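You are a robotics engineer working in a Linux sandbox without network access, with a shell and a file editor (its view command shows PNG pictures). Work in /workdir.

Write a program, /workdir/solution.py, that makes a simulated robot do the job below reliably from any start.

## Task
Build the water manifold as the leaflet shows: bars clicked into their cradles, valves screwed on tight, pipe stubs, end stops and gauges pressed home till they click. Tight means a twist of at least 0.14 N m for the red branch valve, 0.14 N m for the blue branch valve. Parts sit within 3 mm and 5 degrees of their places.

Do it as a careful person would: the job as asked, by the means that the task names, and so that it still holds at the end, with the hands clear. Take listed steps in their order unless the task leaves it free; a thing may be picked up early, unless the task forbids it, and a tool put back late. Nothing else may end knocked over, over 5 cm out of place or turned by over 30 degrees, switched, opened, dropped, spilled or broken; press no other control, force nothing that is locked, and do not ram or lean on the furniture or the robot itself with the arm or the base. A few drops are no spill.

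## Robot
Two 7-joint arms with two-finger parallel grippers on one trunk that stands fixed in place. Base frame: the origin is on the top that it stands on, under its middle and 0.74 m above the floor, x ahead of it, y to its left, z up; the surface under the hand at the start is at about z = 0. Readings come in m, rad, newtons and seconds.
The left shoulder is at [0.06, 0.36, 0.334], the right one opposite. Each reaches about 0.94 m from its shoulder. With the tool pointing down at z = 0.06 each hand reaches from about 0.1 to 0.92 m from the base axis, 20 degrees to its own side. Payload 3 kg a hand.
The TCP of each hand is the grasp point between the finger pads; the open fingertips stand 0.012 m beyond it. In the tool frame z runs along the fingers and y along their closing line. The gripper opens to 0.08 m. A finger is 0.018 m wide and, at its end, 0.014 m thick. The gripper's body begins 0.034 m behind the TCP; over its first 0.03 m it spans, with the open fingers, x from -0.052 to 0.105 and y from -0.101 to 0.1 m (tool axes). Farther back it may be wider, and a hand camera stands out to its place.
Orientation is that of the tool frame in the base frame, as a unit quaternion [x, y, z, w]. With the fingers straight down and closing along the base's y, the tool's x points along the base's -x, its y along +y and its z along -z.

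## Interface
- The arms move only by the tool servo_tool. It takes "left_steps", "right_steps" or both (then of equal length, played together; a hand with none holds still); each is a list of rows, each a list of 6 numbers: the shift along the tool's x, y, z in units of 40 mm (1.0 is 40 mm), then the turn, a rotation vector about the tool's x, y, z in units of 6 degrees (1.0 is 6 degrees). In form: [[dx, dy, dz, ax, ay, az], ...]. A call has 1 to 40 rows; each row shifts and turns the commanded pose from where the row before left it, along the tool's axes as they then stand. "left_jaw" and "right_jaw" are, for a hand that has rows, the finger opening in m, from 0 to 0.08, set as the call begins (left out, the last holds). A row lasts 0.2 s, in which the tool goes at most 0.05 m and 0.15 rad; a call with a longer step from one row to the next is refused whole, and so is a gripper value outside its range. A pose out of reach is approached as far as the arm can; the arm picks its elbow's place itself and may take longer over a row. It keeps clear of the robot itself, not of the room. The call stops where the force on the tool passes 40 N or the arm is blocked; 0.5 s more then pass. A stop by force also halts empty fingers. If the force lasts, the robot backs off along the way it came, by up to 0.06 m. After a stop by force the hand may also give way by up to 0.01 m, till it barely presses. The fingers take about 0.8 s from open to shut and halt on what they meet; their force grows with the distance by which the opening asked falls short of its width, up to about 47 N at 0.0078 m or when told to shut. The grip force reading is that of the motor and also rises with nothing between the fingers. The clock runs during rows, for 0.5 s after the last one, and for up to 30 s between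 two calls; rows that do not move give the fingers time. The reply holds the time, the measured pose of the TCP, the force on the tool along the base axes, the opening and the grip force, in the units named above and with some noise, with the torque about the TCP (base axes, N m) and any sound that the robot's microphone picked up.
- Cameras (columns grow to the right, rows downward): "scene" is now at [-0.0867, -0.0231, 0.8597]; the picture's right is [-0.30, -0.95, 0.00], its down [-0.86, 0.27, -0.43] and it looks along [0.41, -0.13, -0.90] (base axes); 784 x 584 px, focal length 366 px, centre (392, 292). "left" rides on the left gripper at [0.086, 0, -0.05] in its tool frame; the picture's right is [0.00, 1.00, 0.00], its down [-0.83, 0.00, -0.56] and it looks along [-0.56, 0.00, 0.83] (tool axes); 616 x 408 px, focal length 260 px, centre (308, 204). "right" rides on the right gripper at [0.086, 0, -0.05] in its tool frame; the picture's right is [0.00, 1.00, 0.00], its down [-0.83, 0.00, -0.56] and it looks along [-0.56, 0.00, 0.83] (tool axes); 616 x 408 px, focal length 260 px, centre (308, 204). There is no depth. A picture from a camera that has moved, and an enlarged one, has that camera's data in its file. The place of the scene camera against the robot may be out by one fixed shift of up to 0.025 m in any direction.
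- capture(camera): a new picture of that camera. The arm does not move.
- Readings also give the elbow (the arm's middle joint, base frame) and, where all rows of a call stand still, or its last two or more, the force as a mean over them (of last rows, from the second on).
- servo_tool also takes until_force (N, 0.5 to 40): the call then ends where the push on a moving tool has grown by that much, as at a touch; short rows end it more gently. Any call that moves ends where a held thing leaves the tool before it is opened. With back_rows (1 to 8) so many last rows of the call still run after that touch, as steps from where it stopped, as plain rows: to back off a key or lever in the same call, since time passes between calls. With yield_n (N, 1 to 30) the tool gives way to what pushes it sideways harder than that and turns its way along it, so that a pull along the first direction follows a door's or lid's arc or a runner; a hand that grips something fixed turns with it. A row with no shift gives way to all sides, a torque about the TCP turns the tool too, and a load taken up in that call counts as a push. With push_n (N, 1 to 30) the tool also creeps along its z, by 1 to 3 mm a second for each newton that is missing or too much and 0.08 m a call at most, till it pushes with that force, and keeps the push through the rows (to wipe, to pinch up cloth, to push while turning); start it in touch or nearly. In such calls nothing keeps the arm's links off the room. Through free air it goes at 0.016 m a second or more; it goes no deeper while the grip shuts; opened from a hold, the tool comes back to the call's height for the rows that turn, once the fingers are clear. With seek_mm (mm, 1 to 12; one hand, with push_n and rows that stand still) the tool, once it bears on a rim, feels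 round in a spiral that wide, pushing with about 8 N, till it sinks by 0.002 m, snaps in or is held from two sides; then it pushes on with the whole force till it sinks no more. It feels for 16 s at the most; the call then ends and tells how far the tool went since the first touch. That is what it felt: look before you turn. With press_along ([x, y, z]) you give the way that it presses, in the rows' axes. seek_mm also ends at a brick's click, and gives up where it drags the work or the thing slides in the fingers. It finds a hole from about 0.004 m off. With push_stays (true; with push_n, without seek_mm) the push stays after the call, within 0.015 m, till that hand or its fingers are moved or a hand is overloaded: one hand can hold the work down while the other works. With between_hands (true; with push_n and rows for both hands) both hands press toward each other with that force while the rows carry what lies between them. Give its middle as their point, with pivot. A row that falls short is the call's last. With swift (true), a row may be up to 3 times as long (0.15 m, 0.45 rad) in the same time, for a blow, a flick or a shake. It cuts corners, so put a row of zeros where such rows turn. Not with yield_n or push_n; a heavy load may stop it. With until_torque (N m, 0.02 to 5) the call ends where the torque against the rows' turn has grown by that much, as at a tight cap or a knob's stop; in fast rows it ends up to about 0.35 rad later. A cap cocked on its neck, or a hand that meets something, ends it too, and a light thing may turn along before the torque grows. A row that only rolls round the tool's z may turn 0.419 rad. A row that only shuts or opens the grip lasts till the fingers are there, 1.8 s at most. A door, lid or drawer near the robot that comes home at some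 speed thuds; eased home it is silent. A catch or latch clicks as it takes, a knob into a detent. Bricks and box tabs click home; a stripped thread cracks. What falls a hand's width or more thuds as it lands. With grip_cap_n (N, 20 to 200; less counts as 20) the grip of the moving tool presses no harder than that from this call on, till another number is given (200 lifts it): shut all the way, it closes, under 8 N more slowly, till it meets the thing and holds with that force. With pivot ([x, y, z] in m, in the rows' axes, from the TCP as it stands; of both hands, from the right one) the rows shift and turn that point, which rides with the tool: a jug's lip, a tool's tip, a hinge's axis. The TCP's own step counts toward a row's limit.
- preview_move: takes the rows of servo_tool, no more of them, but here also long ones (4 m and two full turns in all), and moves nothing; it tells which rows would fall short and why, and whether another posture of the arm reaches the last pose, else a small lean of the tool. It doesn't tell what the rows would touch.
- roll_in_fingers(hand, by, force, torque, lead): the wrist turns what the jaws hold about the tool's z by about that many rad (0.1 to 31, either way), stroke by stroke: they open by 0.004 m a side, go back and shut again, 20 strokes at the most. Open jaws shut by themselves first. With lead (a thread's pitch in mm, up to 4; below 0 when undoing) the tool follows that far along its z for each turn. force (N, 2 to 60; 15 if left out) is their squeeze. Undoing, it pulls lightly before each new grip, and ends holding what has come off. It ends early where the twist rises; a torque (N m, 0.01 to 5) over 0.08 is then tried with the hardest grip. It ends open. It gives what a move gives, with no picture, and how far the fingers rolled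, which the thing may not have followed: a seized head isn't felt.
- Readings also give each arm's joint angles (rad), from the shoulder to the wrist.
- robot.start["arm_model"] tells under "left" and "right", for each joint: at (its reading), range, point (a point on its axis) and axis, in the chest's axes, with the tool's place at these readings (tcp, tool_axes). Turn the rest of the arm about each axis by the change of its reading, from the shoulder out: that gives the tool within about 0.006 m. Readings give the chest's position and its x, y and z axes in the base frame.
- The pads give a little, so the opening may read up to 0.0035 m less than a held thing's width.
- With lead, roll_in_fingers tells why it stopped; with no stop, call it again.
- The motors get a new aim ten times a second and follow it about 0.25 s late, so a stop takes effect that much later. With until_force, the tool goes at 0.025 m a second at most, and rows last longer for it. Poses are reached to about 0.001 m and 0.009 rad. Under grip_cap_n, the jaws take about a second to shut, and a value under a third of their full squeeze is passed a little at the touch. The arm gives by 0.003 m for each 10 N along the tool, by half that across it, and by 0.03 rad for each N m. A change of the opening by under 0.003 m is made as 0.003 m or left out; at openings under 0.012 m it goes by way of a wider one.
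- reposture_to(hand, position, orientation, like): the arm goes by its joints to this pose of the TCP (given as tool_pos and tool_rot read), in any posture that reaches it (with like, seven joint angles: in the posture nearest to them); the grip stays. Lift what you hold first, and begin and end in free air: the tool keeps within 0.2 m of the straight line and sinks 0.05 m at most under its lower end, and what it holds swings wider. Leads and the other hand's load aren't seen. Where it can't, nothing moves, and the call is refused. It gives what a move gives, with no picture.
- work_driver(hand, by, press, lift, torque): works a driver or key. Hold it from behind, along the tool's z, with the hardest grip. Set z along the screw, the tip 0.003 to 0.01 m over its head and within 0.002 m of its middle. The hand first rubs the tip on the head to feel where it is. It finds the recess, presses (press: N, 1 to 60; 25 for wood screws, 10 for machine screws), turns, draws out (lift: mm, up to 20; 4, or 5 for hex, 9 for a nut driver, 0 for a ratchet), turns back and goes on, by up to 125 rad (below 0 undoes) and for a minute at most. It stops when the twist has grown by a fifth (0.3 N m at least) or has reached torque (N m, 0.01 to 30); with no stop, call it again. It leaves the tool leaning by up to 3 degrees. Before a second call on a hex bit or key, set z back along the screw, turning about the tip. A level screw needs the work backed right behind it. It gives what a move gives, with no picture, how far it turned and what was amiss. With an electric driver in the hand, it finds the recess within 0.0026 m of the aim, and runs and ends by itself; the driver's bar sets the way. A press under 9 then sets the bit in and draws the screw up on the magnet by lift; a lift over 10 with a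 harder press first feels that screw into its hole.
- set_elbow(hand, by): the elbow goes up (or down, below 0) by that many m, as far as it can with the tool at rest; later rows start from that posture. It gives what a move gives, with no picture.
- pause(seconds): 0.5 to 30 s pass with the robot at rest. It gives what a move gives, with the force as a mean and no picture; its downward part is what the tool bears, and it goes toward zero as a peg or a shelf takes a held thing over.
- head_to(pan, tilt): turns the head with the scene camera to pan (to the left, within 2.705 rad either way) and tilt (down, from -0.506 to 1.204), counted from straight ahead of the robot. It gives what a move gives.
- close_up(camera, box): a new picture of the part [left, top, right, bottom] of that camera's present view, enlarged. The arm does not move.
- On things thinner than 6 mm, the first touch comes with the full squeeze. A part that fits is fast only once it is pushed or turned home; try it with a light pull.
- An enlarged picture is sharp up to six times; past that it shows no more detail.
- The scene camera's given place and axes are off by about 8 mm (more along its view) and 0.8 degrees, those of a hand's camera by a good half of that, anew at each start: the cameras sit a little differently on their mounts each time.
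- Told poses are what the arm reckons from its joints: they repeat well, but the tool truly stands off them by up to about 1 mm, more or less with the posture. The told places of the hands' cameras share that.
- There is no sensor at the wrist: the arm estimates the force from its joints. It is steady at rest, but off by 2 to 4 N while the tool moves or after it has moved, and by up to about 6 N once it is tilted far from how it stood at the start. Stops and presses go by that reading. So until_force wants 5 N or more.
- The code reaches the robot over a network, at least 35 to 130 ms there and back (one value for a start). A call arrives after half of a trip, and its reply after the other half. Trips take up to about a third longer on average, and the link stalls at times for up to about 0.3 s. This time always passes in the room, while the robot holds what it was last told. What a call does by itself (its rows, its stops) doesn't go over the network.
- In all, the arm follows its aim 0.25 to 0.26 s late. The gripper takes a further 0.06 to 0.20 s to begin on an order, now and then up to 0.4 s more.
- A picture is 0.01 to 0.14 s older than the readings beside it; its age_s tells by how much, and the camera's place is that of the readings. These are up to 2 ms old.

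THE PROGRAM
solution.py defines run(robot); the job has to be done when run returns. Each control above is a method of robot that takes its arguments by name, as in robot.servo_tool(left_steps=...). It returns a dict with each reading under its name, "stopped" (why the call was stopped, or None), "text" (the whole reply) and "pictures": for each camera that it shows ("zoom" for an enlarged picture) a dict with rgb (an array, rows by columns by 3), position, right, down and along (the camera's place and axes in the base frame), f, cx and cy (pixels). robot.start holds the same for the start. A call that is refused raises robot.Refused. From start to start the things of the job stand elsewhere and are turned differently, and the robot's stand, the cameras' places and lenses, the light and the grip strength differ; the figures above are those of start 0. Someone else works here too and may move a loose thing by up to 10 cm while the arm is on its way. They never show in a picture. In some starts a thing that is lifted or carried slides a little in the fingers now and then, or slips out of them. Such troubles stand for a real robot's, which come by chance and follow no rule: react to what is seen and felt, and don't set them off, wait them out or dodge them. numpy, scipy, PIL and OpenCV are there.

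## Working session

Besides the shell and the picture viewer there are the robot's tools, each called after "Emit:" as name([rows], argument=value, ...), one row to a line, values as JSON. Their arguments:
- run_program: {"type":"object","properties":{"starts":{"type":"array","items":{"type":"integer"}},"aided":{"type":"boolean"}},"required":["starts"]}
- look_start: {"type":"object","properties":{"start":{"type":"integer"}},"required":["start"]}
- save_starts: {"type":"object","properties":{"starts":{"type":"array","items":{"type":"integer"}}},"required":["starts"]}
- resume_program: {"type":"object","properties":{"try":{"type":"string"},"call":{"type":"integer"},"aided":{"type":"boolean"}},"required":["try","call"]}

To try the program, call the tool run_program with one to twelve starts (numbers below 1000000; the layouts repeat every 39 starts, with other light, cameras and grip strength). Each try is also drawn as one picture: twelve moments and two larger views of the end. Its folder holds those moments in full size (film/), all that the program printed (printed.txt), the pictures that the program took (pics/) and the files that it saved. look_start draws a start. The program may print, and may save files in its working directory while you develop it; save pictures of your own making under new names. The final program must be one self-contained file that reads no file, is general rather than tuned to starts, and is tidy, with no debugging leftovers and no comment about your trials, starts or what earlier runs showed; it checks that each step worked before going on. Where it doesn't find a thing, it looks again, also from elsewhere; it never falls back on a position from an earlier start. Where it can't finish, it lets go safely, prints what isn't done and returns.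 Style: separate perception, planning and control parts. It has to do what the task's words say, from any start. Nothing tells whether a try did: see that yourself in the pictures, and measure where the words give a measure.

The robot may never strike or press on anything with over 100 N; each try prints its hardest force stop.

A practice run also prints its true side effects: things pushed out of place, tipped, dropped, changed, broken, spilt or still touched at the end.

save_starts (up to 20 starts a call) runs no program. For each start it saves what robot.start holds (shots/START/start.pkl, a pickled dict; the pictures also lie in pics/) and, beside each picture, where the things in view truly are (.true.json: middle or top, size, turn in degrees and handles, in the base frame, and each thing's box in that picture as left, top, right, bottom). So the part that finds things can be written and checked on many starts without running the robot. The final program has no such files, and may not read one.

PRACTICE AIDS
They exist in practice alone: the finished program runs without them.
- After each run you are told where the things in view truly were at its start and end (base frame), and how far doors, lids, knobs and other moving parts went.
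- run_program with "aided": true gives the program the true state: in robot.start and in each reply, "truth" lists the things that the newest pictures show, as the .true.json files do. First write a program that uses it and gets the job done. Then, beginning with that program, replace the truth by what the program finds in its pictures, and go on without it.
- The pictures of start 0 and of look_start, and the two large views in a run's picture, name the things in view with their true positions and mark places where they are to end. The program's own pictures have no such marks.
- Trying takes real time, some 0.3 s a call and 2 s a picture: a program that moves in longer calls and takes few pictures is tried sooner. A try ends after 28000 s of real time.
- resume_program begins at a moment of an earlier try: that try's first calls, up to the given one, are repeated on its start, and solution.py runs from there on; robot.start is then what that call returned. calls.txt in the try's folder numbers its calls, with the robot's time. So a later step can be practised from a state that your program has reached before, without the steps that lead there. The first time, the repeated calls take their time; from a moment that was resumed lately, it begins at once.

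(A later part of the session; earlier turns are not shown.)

```bash
cd /workdir && cat src/00_head.py src/10_solids.py src/20_view.py src/24_fit.py
```

```text
"""Builds the water manifold of the leaflet with a two-armed robot."""
import functools
import itertools
from collections import Counter
from dataclasses import dataclass, replace

import cv2
import numpy as np
from scipy.spatial import ConvexHull, KDTree
from scipy.spatial.transform import Rotation

MM = 0.001
DEG = np.pi / 180
HANDS = ("left", "right")
EX, EY, EZ = np.eye(3)
ALL_ROUND = np.arange(24) * 15 * DEG


def other(hand):
    return HANDS[hand == "left"]


# ======================================================================================
# Geometry
# ======================================================================================

def without(things, thing):
    return [t for t in things if t is not thing]


def unit(v):
    v = np.asarray(v, float)
    return v / np.maximum(np.linalg.norm(v, axis=-1, keepdims=True), 1e-12)


def wrap(angle):
    return (angle + np.pi) % (2 * np.pi) - np.pi


def rot(axis, angle):
    """Rotation matrices about one unit axis, for one angle or an array of them."""
    k = np.array([[0, -axis[2], axis[1]], [axis[2], 0, -axis[0]], [-axis[1], axis[0], 0]])
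    a = np.asarray(angle, float)[..., None, None]
    return np.eye(3) + np.sin(a) * k + (1 - np.cos(a)) * (k @ k)


def frame(R=np.eye(3), p=(0, 0, 0)):
    """4 x 4 poses from rotations and positions."""
    R, p = np.asarray(R, float), np.asarray(p, float)
    T = np.zeros(np.broadcast_shapes(R.shape[:-2], p.shape[:-1]) + (4, 4))
    T[..., :3, :3], T[..., :3, 3], T[..., 3, 3] = R, p, 1
    return T


def shift(x=0.0, y=0.0, z=0.0):
    return frame(p=(x, y, z))


def spin(axis, angle, point=(0, 0, 0)):
    """Poses that turn about the line through a point."""
    R = rot(axis, angle)
    return frame(R, np.asarray(point, float) - R @ np.asarray(point, float))


def turn_onto(u, v):
    """The least turn that brings one direction onto another."""
    return spin(unit(np.cross(u, v)), np.arccos(np.clip(unit(u) @ unit(v), -1, 1)))


def twist(v):
    """The pose of a small step: three shifts and a rotation vector."""
    return frame(Rotation.from_rotvec(v[3:]).as_matrix(), v[:3])


def inverse(T):
    Rt = np.swapaxes(T[..., :3, :3], -1, -2)
    return frame(Rt, -(Rt @ T[..., :3, 3:])[..., 0])


def carry(T, points):
    """Points (n x 3, or a single one) moved by one pose or a stack of poses."""
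    points = np.asarray(points, float)
    if points.ndim == 1:
        return T[..., :3, :3] @ points + T[..., :3, 3]
    return points @ np.swapaxes(T[..., :3, :3], -1, -2) + T[..., None, :3, 3]


def rotvec(R):
    return Rotation.from_matrix(R).as_rotvec()


def gap(A, B):
    """Distance and angle between two poses."""
    return np.linalg.norm(A[:3, 3] - B[:3, 3]), np.linalg.norm(rotvec(A[:3, :3].T @ B[:3, :3]))


def between(A, B, n):
    """n poses on the straight way from A to B, the last being B."""
    s = np.arange(1, n + 1)[:, None] / n
    turn = Rotation.from_rotvec(s * rotvec(A[:3, :3].T @ B[:3, :3])).as_matrix()
    return frame(A[:3, :3] @ turn, A[:3, 3] + s * (B[:3, 3] - A[:3, 3]))


def within(points, area, margin=0.0):
    """Whether points lie over an area, given by two corners, and this far from its edge."""
    xy = np.asarray(points)[..., :2]
    return ((xy > np.add(area[0], margin)) & (xy < np.subtract(area[1], margin))).all(-1)


def heading(v):
    return np.arctan2(v[1], v[0])


def flat(angle):
    return np.array([np.cos(angle), np.sin(angle), 0.0])


def pointing_down(yaw):
    """Tool axes with the fingers straight down; the hand camera looks toward the yaw."""
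    return rot(EZ, yaw) @ np.diag([-1.0, 1.0, -1.0])


def raised(T, height):
    return shift(z=height) @ T


# ======================================================================================
# Shapes (built in mm, kept in m)
# ======================================================================================

BENCH, WOOD, BRASS, RED, BLUE, WHITE, GREY = range(7)
ANY = 7  # a surface whose colour tells nothing


class Solid:
    """A convex body of one colour."""

    def __init__(self, colour, corners):
        self.colour, self.corners = colour, np.asarray(corners, float) * MM
        hull = ConvexHull(self.corners)
        self.planes = np.unique(hull.equations.round(7) + 0.0, axis=0)
        self.faces = self.corners[hull.simplices]

    def surface(self, spacing):
        """Points all over the surface, those on the rims of the faces first."""
        rims, inside = [self.corners], []
        for face in self.faces:
            n = int(np.linalg.norm(face - np.roll(face, 1, 0), axis=1).max() / spacing) + 2
            i, j = np.triu_indices(n + 1)
            weights = np.c_[i, j - i, n - j] / n
            rims.append(weights[weights.min(1) == 0] @ face)
            inside.append(weights[weights.min(1) > 0] @ face)
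        return np.concatenate(rims + inside)


def box(colour, x, y, z, pose=np.eye(4)):
    return Solid(colour, carry(pose, list(itertools.product(x, y, z))))


def lathe(colour, profile, sides=24, pose=np.eye(4)):
    """A body of revolution about z from (radius, z) pairs."""
    a = np.arange(sides) * 2 * np.pi / sides
    rings = [np.stack([r * np.cos(a), r * np.sin(a), np.full(sides, z)], -1) for r, z in profile]
    return Solid(colour, carry(pose, np.concatenate(rings)))


def rod(colour, radius, z0, z1, sides=24, pose=np.eye(4)):
    return lathe(colour, [(radius, z0), (radius, z1)], sides, pose)


class Shape:
    """A set of solids that move together."""

    def __init__(self, solids, spacing=4 * MM):
        self.solids, self.spacing = solids, spacing
        self.colours = np.array([s.colour for s in solids])
        self.corners = np.concatenate([s.corners for s in solids])
        self.middle = (self.corners.min(0) + self.corners.max(0)) / 2
        self.radius = np.linalg.norm(self.corners - self.middle, axis=1).max()
        most = max(len(s.planes) for s in solids)
        self.planes = np.array([np.resize(s.planes, (most, 4)) for s in solids])

    def points(self):
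        """Evenly spread points of the surface."""
        points = np.concatenate([s.surface(self.spacing) for s in self.solids])
        return points[np.unique(np.floor(points / self.spacing), axis=0, return_index=True)[1]]

    def cores(self):
        """Points well inside the solids."""
        return np.concatenate([0.3 * s.corners[::1 + len(s.corners) // 12] + 0.7 * s.corners.mean(0) for s in self.solids])

    def distance(self, points):
        """How far points in the shape's frame lie outside it; near its edges this errs low."""
        heights = self.planes[..., :3] @ points.T + self.planes[..., 3:]
        return heights.max(1).min(0)

    def hit(self, origin, rays):
        """Distance along each unit ray to each solid, inf where it misses."""
        slope = self.planes[..., :3] @ rays.T
        height = (self.planes[..., :3] @ origin + self.planes[..., 3])[..., None]
        t = -height / np.where(np.abs(slope) < 1e-9, 1e-9, slope)
        enter = np.where(slope < -1e-9, t, -np.inf).max(1)
        leave = np.where(slope < -1e-9, np.inf, t).min(1)
        return np.where((enter < leave) & (enter > 0), enter, np.inf).T


# ======================================================================================
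# Perception: pictures
# ======================================================================================

BENCH_CHROMA = np.array([-0.113, -0.064])  # the grey-green top in white light


def soft(x):
    return np.clip(0.5 + x, 0, 1)


def chroma(rgb):
    """Log ratios of red and blue to green, and the smoothed picture."""
    smooth = cv2.GaussianBlur(rgb.astype(np.float32), (0, 0), 0.8)
    log = np.log(smooth + 6)
    return log[..., ::2] - log[..., 1:2], smooth


def colour_cast(views, middle):
    """How far off its usual chroma some views show the bench top, which is most of what lies round a place."""
    x, y = np.meshgrid(np.linspace(-0.2, 0.2, 40), np.linspace(-0.42, 0.42, 80))
    points, seen = np.stack([x + middle[0], y + middle[1], 0 * x], -1), []
    for view in views:
        u, v = view.project(points[view.shows(points) & view.steep(points)]).round().astype(int).T
        seen.append(chroma(view.rgb)[0][v, u])
    seen = np.concatenate(seen)
    off = np.linalg.norm(seen - np.median(seen, 0), axis=1)
    return np.median(seen[off <= np.median(off)], 0) - BENCH_CHROMA


def classify(rgb, cast):
    """The share of each colour class in each pixel; glare may be brass as well as wood."""
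    ratios, smooth = chroma(rgb)
    (r, b), level = np.moveaxis(ratios - np.float32(cast), -1, 0), smooth.mean(-1) + 6
    glare = soft((smooth[..., :2].min(-1) - 228) / 20)
    share = np.zeros((7,) + r.shape, np.float32)
    rest = np.ones_like(r)
    for colour, evidence in ((RED, (r + 0.3 * b - 0.32) / 0.16), (BLUE, (b - 0.5 * r - 0.36) / 0.2),
                             (BRASS, (0.5 * r - b - 0.45 * np.maximum(r, 0) - 0.43) / 0.1),
                             (BENCH, (-r - 0.6 * b - 0.07 - 0.4 * glare) / 0.06), (WOOD, (r - b - 0.17) / 0.1)):
        share[colour] = rest * soft(evidence)
        rest = rest - share[colour]
    share[BRASS] += glare * share[WOOD]
    small = [cv2.resize(m, None, fx=0.125, fy=0.125, interpolation=cv2.INTER_AREA)
             for m in (share[BENCH] * level, share[BENCH])]
    lit, weight = (cv2.GaussianBlur(m, (0, 0), len(m) / 8) + 0.02 * m.mean() for m in small)
    bench = cv2.resize((lit + 0.01) / (weight + 1e-4), r.shape[::-1])
    share[WHITE] = rest * np.maximum(soft((level / bench - 1.2) / 0.4), glare)
    share[GREY] = rest - share[WHITE]
    return share


class View:
    """A picture, with the pose of its camera."""

    def __init__(self, picture, pose, cast):
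        self.pose = pose
        self.f, self.centre = picture["f"], np.array([picture["cx"], picture["cy"]]) - 0.5
        self.rgb = picture["rgb"]
        self.share = (255 * classify(self.rgb, cast)).clip(0, 255).round().astype(np.uint8)
        self.size = np.array(self.rgb.shape[1::-1])
        self.screen = np.full(self.rgb.shape[:2], np.inf, np.float32)

    @property
    def eye(self):
        return self.pose[:3, 3]

    def local(self, points):
        return (np.asarray(points) - self.eye) @ self.pose[:3, :3]

    def project(self, points):
        p = self.local(points)
        return p[..., :2] / np.maximum(p[..., 2:], 0.005) * self.f + self.centre

    def rays(self, pixels):
        xy = (np.asarray(pixels) - self.centre) / self.f
        return unit(np.concatenate([xy, np.ones_like(xy[..., :1])], -1) @ self.pose[:3, :3].T)

    def contains(self, pixels, border=0):
        return ((pixels >= border) & (pixels <= self.size - 1 - border)).all(-1)

    def mask_robot(self, fingers, balls):
        """Notes where the hand's own fingers and other parts of the robot hide the room."""
        self.screen[:] = np.inf
        depths = self.local(balls[:, :3])[:, 2]
        for k in np.argsort(-depths):
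            if depths[k] > balls[k, 3] + 0.02:
                cv2.circle(self.screen, self.project(balls[k, :3]).astype(int).tolist(),
                           int(balls[k, 3] * self.f / depths[k]), float(np.linalg.norm(balls[k, :3] - self.eye)), -1)
        for corners in fingers:
            ring = cv2.convexHull(self.project(corners).astype(np.int32))
            cv2.fillConvexPoly(self.screen, ring, 0.0)
            cv2.polylines(self.screen, [ring], True, 0.0, int(0.03 * self.f))

    def shows(self, points, border=0):
        """Whether points lie in the picture with nothing of the robot before them."""
        pixels = self.project(points)
        u, v = np.moveaxis(np.clip(pixels.round(), 0, self.size - 1).astype(int), -1, 0)
        return self.contains(pixels, border) & (self.screen[v, u] > np.linalg.norm(points - self.eye, axis=-1))

    def steep(self, points, least=0.4):
        """Whether the camera looks down on points steeply enough to tell where they lie."""
        return unit(self.eye - points)[..., 2] > least

    def true_to_colour(self, thing):
        """Whether a thing is seen from high enough for its colours to count; at a flat angle they fade."""
        return self.steep(thing.middle, 0.62)

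    def sample(self, pixels):
        """Colour shares at an array (n x m x 2) of pixel places."""
        where = np.ascontiguousarray(pixels, np.float32)
        return np.stack([cv2.remap(layer, where, None, cv2.INTER_LINEAR, borderMode=cv2.BORDER_REPLICATE)
                         for layer in self.share], -1) / np.float32(255)

    def trace(self, pixels, things):
        """What each pixel meets first: distance, index of the thing (-1: none), solid, colour."""
        rays = self.rays(pixels)
        depth = np.full(len(rays), np.inf)
        owner, solid = np.full((2, len(rays)), -1)
        colour = np.full(len(rays), BENCH)
        for k, thing in enumerate(things):
            to_middle = thing.middle - self.eye
            near = np.flatnonzero(to_middle @ to_middle - (rays @ to_middle) ** 2 < thing.shape.radius ** 2)
            if len(near):
                t = thing.shape.hit(carry(inverse(thing.pose), self.eye), rays[near] @ thing.pose[:3, :3])
                first = t.min(1) < depth[near]
                near, t = near[first], t[first]
                depth[near], owner[near], solid[near] = t.min(1), k, t.argmin(1)
                colour[near] = thing.shape.colours[solid[near]]
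        return depth, owner, solid, colour


# ======================================================================================
# Perception: fitting shapes to the colour edges of pictures
# ======================================================================================

FROM_AFAR = np.array([12, 8, 5, 3, 1.5, 0.8]) * MM  # how far off borders are sought, round by round


def outline(view, thing, others, count=260):
    """Visible colour borders of a thing: points, their normals in the picture, inner colours."""
    starts, ends, solids = [], [], []
    for k, solid in enumerate(thing.shape.solids):
        corners = carry(thing.pose, solid.corners)
        if solid.colour != ANY and view.local(corners)[:, 2].min() > 0.01:
            ring = corners[cv2.convexHull(view.project(corners).astype(np.float32), returnPoints=False)[:, 0]]
            starts.append(ring), ends.append(np.roll(ring, -1, 0)), solids.append(np.full(len(ring), k))
    if not starts:
        return np.zeros((0, 3)), np.zeros((0, 2)), np.zeros(0, int)
    starts, ends, solids = np.concatenate(starts), np.concatenate(ends), np.concatenate(solids)
    step = view.project(ends) - view.project(starts)
    length = np.linalg.norm(step, axis=1) + 1e-9
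    total = np.cumsum(length)
    along = np.arange(1, total[-1], max(total[-1] / (2 * count), 2.0))
    edge = np.searchsorted(total, along)
    points = ends[edge] - (ends - starts)[edge] * ((total[edge] - along) / length[edge])[:, None]
    normals = unit(step[edge, ::-1] * [1, -1])
    pixels = view.project(points)
    keep = view.shows(points, 4)
    points, normals, pixels, solids = points[keep], normals[keep], pixels[keep], solids[edge][keep]
    things = [thing] + [o for o in others if o is not thing]
    n = len(points)
    depth, owner, solid, colour = view.trace(
        np.concatenate([pixels - 0.7 * normals, pixels + 0.7 * normals, pixels + 3 * normals]), things)
    inner, outer, beyond = colour[:n], colour[n:2 * n], colour[2 * n:]
    covered = (owner[n:2 * n] > 0) & (depth[n:2 * n] < depth[:n] - 2 * MM)
    keep = (owner[:n] == 0) & (solid[:n] == solids) & (inner != outer) & (inner != beyond) & ~covered
    return points[keep], normals[keep], inner[keep]


def edge_offsets(view, points, normals, inner, reach):
    """How far along its normal each border really lies (pixels), and how clear it is (0..1)."""
    span = max(reach * view.f / np.median(view.local(points)[:, 2]), 3.0)
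    steps = np.linspace(-1.25 * span, 1.25 * span, 2 * int(min(1.25 * span, 30) + 1) + 1)
    profile = view.sample(view.project(points)[:, None] + steps[:, None] * normals[:, None])
    profile = np.take_along_axis(profile, inner[:, None, None], 2)[..., 0]
    fall = profile[:, :-1] - profile[:, 1:]
    places = (steps[:-1] + steps[1:]) / 2
    wide = cv2.boxFilter(fall, -1, (5, 1), normalize=False, borderType=cv2.BORDER_CONSTANT)
    best = (wide * (1 - 0.5 * (places / span) ** 2)).argmax(1)
    window = np.maximum(fall, 0) * (np.abs(np.arange(len(places)) - best[:, None]) <= 3) + 1e-9
    return (window * places).sum(1) / window.sum(1), wide[np.arange(len(best)), best].clip(0, 1)


def edge_terms(view, thing, others, reach):
    """Least-squares terms of a thing's borders: misfit (m), weight, and its slope in a base twist."""
    points, normals, inner = outline(view, thing, others)
    if len(points) < 6:
        return np.zeros(0), np.zeros(0), np.zeros((0, 6))
    offsets, clear = edge_offsets(view, points, normals, inner, reach)
    p = view.local(points)
    misfit = offsets * p[:, 2] / view.f
    across = np.c_[normals, -(normals * p[:, :2]).sum(1) / p[:, 2]] @ view.pose[:3, :3].T
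    scale = max(0.35 * reach, 0.8 * np.median(p[:, 2]) / view.f)
    weight = soft((clear - 0.4) / 0.4) / (1 + (misfit / scale) ** 2) ** 2
    return misfit, weight, np.c_[across, np.cross(points, across)]


def twist_basis(anchor):
    """Matrix that turns a twist in the anchor's frame into a twist in the base frame."""
    R, p = anchor[:3, :3], anchor[:3, 3]
    return np.block([[R, np.cross(p, R.T).T], [np.zeros((3, 3)), R]])


def fit(thing, views, others, anchor, spread, reaches=(6 * MM, 3 * MM, 1.5 * MM, 0.8 * MM)):
    """Moves a thing till its borders lie on those of the pictures; gives the share that does.

    `spread` tells how far it is expected to shift along and turn about the anchor's axes.
    """
    start, spread = thing.pose, np.r_[spread, 0.4 * MM]  # the last unknown lets all borders swell alike
    state, support = np.zeros(7), 0.0
    for reach in reaches:
        for _ in range(2):
            terms = [edge_terms(view, thing, others, reach) for view in views]
            misfit, weight, slope = (np.concatenate(t) for t in zip(*terms))
            if len(misfit) < 6:
                return 0.0
            basis = twist_basis(anchor @ frame(p=state[:3]))
            J = np.c_[slope @ basis, np.ones(len(misfit))] * spread
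            w = weight / (0.25 * reach) ** 2 * min(1.0, 40 / len(misfit))
            scaled = np.divide(state, spread, out=np.zeros(7), where=spread > 0)
            state += spread * np.linalg.solve(J.T @ (J * w[:, None]) + np.eye(7), J.T @ (w * (misfit - state[6])) - scaled)
            thing.pose = anchor @ twist(state[:6]) @ inverse(anchor) @ start
            support = float((weight > 0.03).mean())
    return support


def fit_on_bench(thing, views, others, reaches=(6 * MM, 3 * MM, 1.5 * MM)):
    """Fits a thing that can only slide and turn on a level surface."""
    round_ = thing.kind in ROUND and abs(thing.axis[2]) > 0.99
    spread = (0.01, 0.01, 0, 0, 0, 0 if round_ else 0.2)
    return fit(thing, views, others, frame(p=thing.middle), spread, reaches)


def fit_freely(thing, views, others):
    """Fits a thing that may lie anyhow to views from several sides."""
    return fit(thing, views, others, frame(p=thing.middle), (0.01, 0.01, 0.01, 0.3, 0.3, 0.3), FROM_AFAR)


def fit_in_hand(thing, tool, width, views, others):
    """Fits a held thing, which may have slid or turned between the pads; gives the share of borders found."""
    closing = tool[:3, 1]
    along = unit(np.cross(np.cross(closing, thing.axis if abs(thing.axis @ closing) < 0.7 else tool[:3, 2]), closing))
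    anchor = frame(np.c_[np.cross(closing, along), closing, along], tool[:3, 3])
    by_stud = thing.kind == "bar" and width < BAR_TOP - 4 * MM
    swivels = np.array([0, 17, -17] if by_stud or thing.kind == "valve" else [0]) * DEG
    droops = np.array([0, 20, -20, 40, -40, 58, -58] if by_stud else [0]) * DEG
    roll, start = 0.15 if swivels.any() else 0.01 * (thing.kind == "bar"), thing.pose
    tilt = 0.01 if thing.kind in ("end stop", "gauge") else 0.15  # these are too squat for a tilt to show
    best = fit(thing, views, others, anchor, (1 * MM, 0.5 * MM, 0.7 * MM, 0.002, 0.004, roll))
    for swivel, droop in itertools.product(swivels, droops):
        slipped = Thing(thing.kind, thing.colour, spin(closing, droop, tool[:3, 3]) @ spin(along, swivel, tool[:3, 3]) @ start)
        support = fit(slipped, views, others, anchor, (4 * MM, 1 * MM, 5 * MM, 0.01, tilt, roll), FROM_AFAR)
        if support > best + 0.05:
            thing.pose, best = slipped.pose, support
    return best


# Borders of light and dark at a finger's pad (mm, y from its face): two ends, a count, and the way to the dark side.
PAD_BORDERS = [((8.75, 9.45, -4.5), (8.75, 9.35, 9), 16, -EY), ((8.75, 1.5, 10.55), (8.75, 8.5, 10.55), 6, -EZ),
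               ((8.75, 10.5, 10.55), (8.75, 13, 10.55), 3, EZ), ((-8.75, 1.5, -5.95), (-8.75, 7.5, -5.95), 6, EZ)]


def fit_to_fingers(pictures, opening, on_tool):
    """Shifts a hand camera's pose on the tool till the fingers' pads lie where its pictures show them."""
    grey = np.mean([picture["rgb"].mean(-1) for picture in pictures], axis=0, dtype=np.float32)
    level, view = np.sqrt(cv2.GaussianBlur(grey, (0, 0), 0.8)), View(pictures[0], on_tool, (0, 0))
    borders = [(side * (point * MM + opening / 2 * EY), side * dark) for a, b, count, dark in PAD_BORDERS
               for point in np.linspace(a, b, count) for side in np.array([(1, 1, 1), (1, -1, 1)])]
    points, darker = np.swapaxes(borders, 0, 1)
    best = np.zeros(3)
    for step, count in ((1 * MM, 15), (0.3 * MM, 5), (0.08 * MM, 5)):
        tries = best + step * np.array(list(itertools.product(range(-count, count + 1), repeat=3)))
        light, dark = (cv2.remap(level, view.project(points + side * max(step, 0.25 * MM) * darker - tries[:, None])
                                 .astype(np.float32), None, cv2.INTER_LINEAR) for side in (-1, 1))
        best = tries[(light - dark).sum(1).argmax()]
    return shift(*best) @ on_tool


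def fit_to_board(views, board, on_tool):
    """Turns a hand camera's pose about the TCP till its views agree on the board, which is fitted too."""
    spread = np.array([0.01, 0.01, 0.01, 0.02, 0.02, 0.05, 0.4 * MM])  # the camera's turn, the board's move, a swell
    tools, start, state = [view.pose @ inverse(on_tool) for view in views], board.pose, np.zeros(7)
    for reach in np.repeat((12 * MM, 6 * MM, 3 * MM, 1.5 * MM), 3):
        H, g = np.eye(7), -state / spread
        for view, tool in zip(views, tools):
            view.pose = tool @ twist(np.r_[0, 0, 0, state[:3]]) @ on_tool
            misfit, weight, slope = edge_terms(view, board, [], reach)
            J = np.c_[-slope @ twist_basis(tool)[:, 3:], slope @ twist_basis(board.pose)[:, [0, 1, 5]], np.ones(len(slope))]
            w = weight / (0.25 * reach) ** 2 * 40 / max(len(misfit), 40)
            H, g = H + (J * spread).T @ (J * spread * w[:, None]), g + (J * spread).T @ (w * (misfit - state[6]))
        state = state + spread * np.linalg.solve(H, g)
        board.pose = start @ twist(np.r_[state[3:5], 0, 0, 0, state[5]])
    return twist(np.r_[0, 0, 0, state[:3]]) @ on_tool


# How well a seen colour (column) bears out an expected one (row).
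LIKENESS = np.array([[1, -1, -1, -1, -1, -1, 0],
                     [-1, 1, 0, 0, 0, 0, 0],
                     [-1, 0, 1, -0.7, -1, -0.3, -0.2],
                     [-1, 0, -0.7, 1, -1, -0.5, -0.3],
                     [-1, -1, -1, -1, 1, -0.5, -0.3],
                     [-1, -1, -1, -1, -1, 1, 0.2],
                     [-1, 0, -0.7, -1, -1, 1, 1],
                     [0, 0, 0, 0, 0, 0, 0]], np.float32)
TELLING = np.array([0, 1, 1, 2.5, 2.5, 1, 1, 0], np.float32)  # the weight of each colour


def agreement(thing, views, others):
    """How well the pictures bear a thing out (-1..1), and how much of it they show (m2, share).

    Where another thing of the same colour stands behind it, a picture tells nothing.
    """
    others, points = without(others, thing), thing.points[::5]
    score = area = shown = 0.0
    for view in views:
        pixels = view.project(np.r_[points, carry(thing.pose, thing.shape.corners)])
        in_frame = (view.contains(pixels[:len(points)]) & (view.local(points)[:, 2] > 0.01)).mean()
        if in_frame < 0.05:
            continue
        low, high = np.maximum(pixels.min(0), 0), np.minimum(pixels.max(0), view.size - 1)
        step = np.sqrt(np.prod(high - low) / 900)
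        grid = np.stack(np.meshgrid(*(np.arange(a, b, step) for a, b in zip(low, high))), -1).reshape(-1, 2)
        depth, _, _, colour = view.trace(grid, [thing])
        on = TELLING[colour] > 0
        grid, depth, colour = grid[on], depth[on], colour[on]
        other_depth, _, _, other_colour = view.trace(grid, others)
        seen = view.shows(view.eye + view.rays(grid) * depth[:, None]) & (depth < other_depth)
        telling = seen & (colour != other_colour)
        if telling.any():
            weight = (TELLING[colour] * (step * depth / view.f) ** 2)[telling]
            likeness = (view.sample(grid[None, telling])[0] * LIKENESS[colour[telling]]).sum(1).clip(-1, 1)
            score, area, shown = score + weight @ likeness, area + weight.sum(), max(shown, in_frame * seen.mean())
    return score / max(area, 1e-9), area, shown
```

```bash
cd /workdir && cat src/30_scene.py src/80_job.py src/62_pilot.py
```

```text
# ======================================================================================
# Perception: what is known of the room
# ======================================================================================

class Camera:
    """A hand camera, with what has been learnt of its pose on the tool and of its colours."""

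    def __init__(self, picture, tool):
        axes = Rotation.from_matrix(np.transpose([picture["right"], picture["down"], picture["along"]]))
        self.on_tool, self.cast = inverse(tool) @ frame(axes.as_matrix(), picture["position"]), np.zeros(2)

    def view(self, shot):
        view = View(shot.picture, shot.tool @ self.on_tool, self.cast)
        fingers = hand_shape(round(shot.opening / MM)).solids[:4]
        view.mask_robot([carry(shot.tool, finger.corners) for finger in fingers], shot.balls)
        return view

    def calibrate(self, far, near, board):
        """Learns from fine shots of the bench and near shots of the board; gives the views of the former."""
        self.cast = colour_cast(map(self.view, far), board.middle)
        self.on_tool = fit_to_fingers([shot.picture for shot in far], np.mean([shot.opening for shot in far]), self.on_tool)
        views = [self.view(shot) for shot in far + near]
        self.on_tool = fit_to_board(views, board, self.on_tool)
        return views[:len(far)]

    def overhead(self, place, yaws):
        """Tool poses that hold the camera at a place, looking straight down."""
        return frame(rot(EZ, yaws) @ np.diag([1.0, -1.0, -1.0]), place) @ inverse(self.on_tool)


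@dataclass
class Shot:
    """A picture, with the pose and the opening of its hand, and the balls that cover the arms."""
    picture: dict
    tool: np.ndarray
    opening: float
    balls: np.ndarray


class Scene:
    """The things in the room: fixed ones, loose ones, and those mounted on the board."""

    def __init__(self, feet):
        self.fixed = [Thing("mast", ANY, np.eye(4))] + [Thing("arm foot", ANY, frame(p=foot)) for foot in feet]
        self.unseen = [Thing(kind, ANY, np.eye(4)) for kind in ("clutter", "back of the bench")]
        self.board, self.loose, self.mounted = None, [], []
        self.bench = np.array([(-0.06, -0.42), (0.8, 0.42)])

    @property
    def things(self):
        return self.fixed + self.mounted + self.loose

    def set_board(self, board):
        self.board = board
        self.fixed.append(board)
        self.bench = board.pose[:2, 3] + np.array([(-0.375, -0.675), (0.515, 0.675)])

    def area(self, middle, reach):
        """The part of the bench round a place, or all of it."""
        return self.bench if middle is None else np.clip(middle[:2] + np.array([[-reach], [reach]]), *self.bench)

    def update(self, views, middle=None, reach=0.0, held=()):
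        """Brings the loose things, or those round one place, up to date with new pictures."""
        def known():
            return self.things + list(held)

        def in_sight(thing):
            usable = [view for view in views if view.true_to_colour(thing)]
            return within(thing.middle, self.area(middle, reach)) and agreement(thing, usable, known())[2] > 0.4
        stubs = [t for t in self.loose if t.racked]
        former = [t for t in self.loose if not t.racked and in_sight(t)]
        self.loose = [t for t in self.loose if t not in former + stubs]
        area = self.area(middle, reach + 0.12)
        self.loose += discover(views, [("rack", WOOD)], known() + stubs, area, [t for t in former if t.kind == "rack"])
        stubs = [stub for rack in self.loose if rack.kind == "rack" for stub in stubs_in(rack, views, known(), stubs)]
        former = [t for t in former if t.kind != "rack"]
        self.loose += [stub for colour in ROWS for stub in told_by_length(stubs, colour, views, known() + former)]
        self.loose += discover(views, list(PARTS), known(), area, former)

    def confirm(self, thing, views):
        """Fits one loose thing to new pictures, and tells whether they bear it out."""
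        support = fit_on_bench(thing, views, self.things)
        if support > 0.35 and not any(view.true_to_colour(thing) for view in views):
            return True
        return merit(thing, views, self.things, 0.25) > 0

    def add_strays(self, views, middle=None, reach=0.0):
        """Seeks the missing parts on top of the other things."""
        for kind, colour in self.missing():
            stray = kind in LENGTHS and find_leaning(kind, colour, views, self.things)
            stray = stray or find_stray(kind, colour, views, self.things, self.area(middle, reach))
            self.loose += [stray] if stray else []

    def missing(self):
        return PARTS - Counter((t.kind, t.colour) for t in self.things)

    def on_board(self, thing):
        return self.board.shape.distance(carry(inverse(self.board.pose), [(*thing.middle[:2], BOARD_TOP / 2)]))[0] < 0


# ======================================================================================
# The job
# ======================================================================================

class Job:
    """Works through the leaflet, and deals with what goes wrong on the way."""

    def __init__(self, robot):
        self.body = Body(robot)
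        self.pilot = Pilot(self.body)
        self.scene = self.pilot.scene
        self.planner = Planner(self.body.arms, self.scene, self.body.posture)
        self.fitter = Fitter(self.pilot, self.planner)
        self.places, self.mendings = [], 0

    def carry_out(self, move, place=None):
        """Makes a move, unless the look before it shows that it has to be planned anew."""
        fitter = self.fitter
        try:
            tool = fitter.approach(move)
            if tool is None:
                if move.thing not in self.scene.loose and self.scene.missing():
                    self.planner.shunned.append(move.pick)
                    self.pilot.look_over(move.thing.middle)
                return
            fitter.take(move, tool)
            if move.way == "mount":
                fitter.mount(place)
            elif move.way == "slide":
                fitter.slide(move)
            else:
                fitter.set_down(move.drop, move.target)
        except Setback as setback:
            self.planner.shunned += [move.drop if fitter.move else move.pick] * (1 + isinstance(setback, OutOfReach))
            self.recover(move.hand, setback)

    def recover(self, hand, setback):
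        """Puts back what a hand still holds, gets it clear, and looks how things stand."""
        fitter, where = self.fitter, self.body.tool(hand)[:3, 3]
        if where[2] < 0.25:
            fitter.lift(hand, 0.04)
        if fitter.move and self.body.width(hand) > 5 * MM:
            where = fitter.move.thing.middle
            try:
                fitter.set_down(fitter.move.pick, fitter.move.thing.pose)
            except Setback as new_setback:
                setback = new_setback
                self.let_go()
        fitter.move = None
        if isinstance(setback, Astray):
            where = setback.part.middle
            self.undo(next(place for place in self.places if place.part is setback.part))
        if self.scene.missing() or not isinstance(setback, OutOfReach):
            self.pilot.look_over(where)

    def undo(self, place):
        """Counts a mounted part among the loose ones again, unless it is screwed on or carries another."""
        place.done = False
        if not place.turns and not any(p.base is place and p.part in self.scene.mounted for p in self.places):
            self.scene.mounted.remove(place.part)
            self.scene.loose.append(Thing(place.part.kind, place.part.colour, place.part.pose))
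            place.clicks = 0

    def let_go(self):
        """Lowers a held part onto whatever is under it, and opens the fingers."""
        fitter = self.fitter
        if fitter.move:
            hand = fitter.move.hand
            tool = self.body.tool(hand)
            if self.body.width(hand) > 5 * MM:
                fitter.lower(hand, raised(tool, -fitter.held().points[:, 2].min()))
            fitter.release(PICK_LIFT)

    def fetch(self, place):
        """Gets a part to its place."""
        offsets = iter([(0, 0), (0.06, 0.06), (-0.04, -0.06)])
        for _ in range(14):
            self.mend(place)
            if place.part in self.scene.mounted or (place.base and not place.base.done):
                return
            move = self.planner.next_move(place)
            if move:
                self.carry_out(move, place)
            elif (offset := next(offsets, None)) is not None:
                self.pilot.look_everywhere(offset)
            else:
                return

    def attempt(self, skill, *arguments):
        try:
            skill(*arguments)
        except Setback as setback:
            self.recover(min(HANDS, key=lambda h: self.body.tool(h)[2, 3]), setback)

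    def screw(self, place):
        Screwer(self.fitter, place).screw()

    def press(self, part, clicks):
        """Presses on a mounted part if a click is wanting."""
        if part in self.scene.mounted and self.body.clicks < clicks:
            self.attempt(self.fitter.press_home, part, clicks)

    def mend(self, place):
        """Presses the bars again, that of a place first, where a click is wanting and a thing was heard to spring out."""
        clicks = max(place.clicks, self.clicks_due())
        if self.body.clicks < clicks and self.mendings < 2 * self.body.pops:
            self.mendings += 1
            bars = [p.part for p in self.places if p.done and p.base is None]
            for bar in sorted(bars, key=lambda bar: bar is not place.bar):
                self.press(bar, clicks)

    def fasten(self, place):
        """Presses a mounted part till it clicks, or screws it tight. A bar that stays loose is to be put on anew."""
        is_valve = place.part.kind == "valve"
        for _ in range(3):
            if not is_valve:
                self.press(place.part, place.clicks)
            self.mend(place)
            if is_valve and place.part in self.scene.mounted and not place.tight and place.turns < 2 * THREAD_TURNS + 1:
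                self.attempt(self.screw, place)
        if place.part in self.scene.mounted:
            place.done = place.tight if is_valve else self.body.clicks >= place.clicks
            if not place.done and place.base is None:
                self.undo(place)

    def clicks_due(self):
        return sum(place.done and place.part.kind != "valve" for place in self.places)

    def work(self):
        self.pilot.survey()
        self.places = leaflet_steps(self.scene.board)
        for thing in list(self.planner.hemmed_in(self.places)):
            move = thing in self.scene.loose and self.planner.first_of([(thing, None, 1)])
            if move:
                self.carry_out(move)
        for place in self.places * 2:
            for _ in range(2):
                if not place.done and (place.base is None or place.base.done):
                    self.fetch(place)
                    self.fasten(place)
        for place in self.places:
            if place.done and place.part.kind in ("bar", "end stop", "gauge"):
                self.press(place.part, self.clicks_due())

    def finish(self):
        """Gets the hands clear, and tells what is left undone."""
        self.let_go()
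        for hand in HANDS:
            try:
                self.pilot.park(hand)
            except Setback:
                self.fitter.lift(hand, 0.1)
        undone = [str(place.part) for place in self.places if not place.done]
        undone += ["a part that sprang out is not clicked in again"] * (self.body.clicks < self.clicks_due())
        print("Not done: " + ", ".join(undone) if undone or not self.places else "The manifold is built.")


def run(robot):
    job = Job(robot)
    try:
        job.work()
    except (Setback, robot.Refused) as trouble:
        print(f"The work had to stop: {trouble}")
    job.finish()


# ======================================================================================
# Control: getting about and looking round
# ======================================================================================

class Pilot:
    """Takes the hands to places along free ways, one at a time, and looks from there."""

    def __init__(self, body):
        self.body = body
        self.scene = Scene([arm.foot for arm in body.arms.values()])
        self.cameras = {h: Camera(body.reading["pictures"][h], body.tool(h)) for h in HANDS}

    def room(self, hand, other_postures=None):
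        arms = self.body.arms
        postures = self.body.posture(other(hand))[None] if other_postures is None else other_postures
        return Room(arms[hand], self.scene.things + self.scene.unseen, arms[other(hand)].balls(postures), self.scene.bench)

    def move(self, hand, posture, tool=None, load=None):
        load = load or Load(self.body.width(hand))
        route = Router(self.room(hand), load, self.body.posture(hand), posture).route()
        if route is None:
            raise OutOfReach(f"the {hand} arm has no free way")
        self.body.travel(hand, route, tool)

    def park(self, hand, posture=PARKS[0]):
        if np.abs(self.body.posture(hand) - posture).max() > 0.2:
            self.move(hand, posture)

    def make_room(self, station, load):
        """Parks the other arm in the nearest posture that leaves room at a station."""
        def room_left(park):
            free = self.room(station.hand, park[None]).link_clearance(np.array([station.low, station.posture]), load)
            return min(free.min(), 10 * MM)
        idle = other(station.hand)
        self.park(idle, max(sorted(PARKS, key=lambda park: np.abs(park - self.body.posture(idle)).max()), key=room_left))

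    def go(self, station, load):
        self.make_room(station, load)
        self.move(station.hand, station.posture, station.hover, load)
        if station.lift and not self.body.reaches(station.hand, station.tool):
            raise OutOfReach(f"the {station.hand} hand can't get down there")

    def go_empty(self, station, opening):
        """Takes an empty hand to a station. Its fingers open only there, where they are known to have room."""
        body, hand = self.body, station.hand
        body.set_jaws(hand, min(opening, body.width(hand)))
        self.go(station, Load(body.width(hand)))
        body.set_jaws(hand, opening)

    def shot(self, hand, picture):
        own = self.body.balls(hand)[:len(ARM_BALLS)]
        return Shot(picture, self.body.tool(hand), self.body.width(hand), np.r_[own, self.body.balls(other(hand))])

    def reach(self, hand, tools):
        """Takes a hand to the handiest of some tool poses and opens it wide, if it can get to one."""
        station = cheapest(stations(self.room(hand, PARKS), tools, Load(WIDE_OPEN), 0.0, self.body.posture(hand)))
        if station is None:
            return False
        try:
            self.go_empty(station, WIDE_OPEN)
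        except Setback:
            return False
        self.body.rest()
        return True

    def shoot_over(self, hand, places, height=0.45):
        """Pictures straight down from above those of the places that the hand gets to."""
        return [self.shot(hand, self.body.fine_picture(hand)) for x, y in places
                if self.reach(hand, self.cameras[hand].overhead((x, y, height), ALL_ROUND))]

    def seek_board(self):
        """Looks down on the middle of the bench till the board is seen."""
        for hand, x, y in (("left", 0.33, 0.0), ("left", 0.3, 0.2), ("right", 0.3, -0.2), ("right", 0.4, 0.0)):
            camera = self.cameras[hand]
            for shot in self.shoot_over(hand, [(x, y)], 0.5):
                camera.cast = colour_cast([camera.view(shot)], (0.3, 0.0))
                board = find_board(camera.view(shot), self.scene.fixed)
                if board:
                    return board
        raise Setback("the board is nowhere to be seen")

    def sweep(self, hand, offset=(0, 0)):
        """Pictures of one hand's half of the bench."""
        side, y = self.body.arms[hand].side, self.scene.board.middle[1]
        places = [(0.2, y + side * 0.12), (0.42, y + side * 0.12), (0.52, y + side * 0.42), (0.27, y + side * 0.45)]
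        return self.shoot_over(hand, np.add(places + [(0.08, side * 0.62)] * int(side * y > -0.15), offset))

    def circle(self, hand):
        """Pictures of the board from all sides."""
        above = self.scene.board.middle + 0.15 * EZ
        return [self.shot(hand, self.body.picture(hand)) for yaw in ALL_ROUND[3::6]
                if self.reach(hand, frame(pointing_down(yaw + np.array([0, -20, 20]) * DEG), above))]

    def survey(self):
        """Finds the board, learns how the cameras sit, and finds all that is on the bench."""
        scene, wide, board_poses = self.scene, [], []
        scene.set_board(self.seek_board())
        for hand, camera in self.cameras.items():
            far, near = self.sweep(hand), self.circle(hand)
            wide += camera.calibrate(far, near, scene.board) if far else []
            board_poses.append(scene.board.pose)
        scene.board.pose = between(*board_poses, 2)[0]
        leaflet = find_leaflet(wide, scene.board)
        scene.fixed += [leaflet] if leaflet else []
        scene.update(wide)
        scene.unseen = [] if leaflet else scene.unseen[1:]

    def look(self, hand, close=False):
        """What a hand's camera shows now; `close` adds an enlarged view of what is before the fingers."""
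        self.body.rest()
        pictures = [self.body.picture(hand)]
        if close:
            h, w = pictures[0]["rgb"].shape[:2]
            pictures.append(self.body.picture(hand, (0.25 * w, 0.35 * h, 0.75 * w, 0.85 * h)))
        return [self.cameras[hand].view(self.shot(hand, picture)) for picture in pictures]

    def views_over(self, place):
        """Views down on a place from one side after the other, by whichever hand gets there."""
        hands = sorted(HANDS, key=lambda h: abs(np.linalg.norm(self.body.arms[h].foot - place) - 0.4))
        offsets = ((0, 0), (0.04, 0.11), (0.04, -0.11), (0.13, 0), (-0.1, 0), (0.2, 0))
        for hand, offset in itertools.product(hands, offsets):
            yield from map(self.cameras[hand].view, self.shoot_over(hand, [place[:2] + offset], 0.38))

    def look_over(self, place):
        """Looks down on the things round a place, and from more sides if a part is missing."""
        source, views = self.views_over(place), []
        for count in (1, 2):
            views += itertools.islice(source, count)
            self.scene.update(views, place, 0.22)
            if not self.scene.missing():
                return
        self.scene.add_strays(views, place, 0.25)

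    def look_everywhere(self, offset):
        """Looks the whole bench over for what is missing."""
        views = [camera.view(shot) for hand, camera in self.cameras.items() for shot in self.sweep(hand, offset)]
        self.scene.update(views)
        self.scene.add_strays(views)
```

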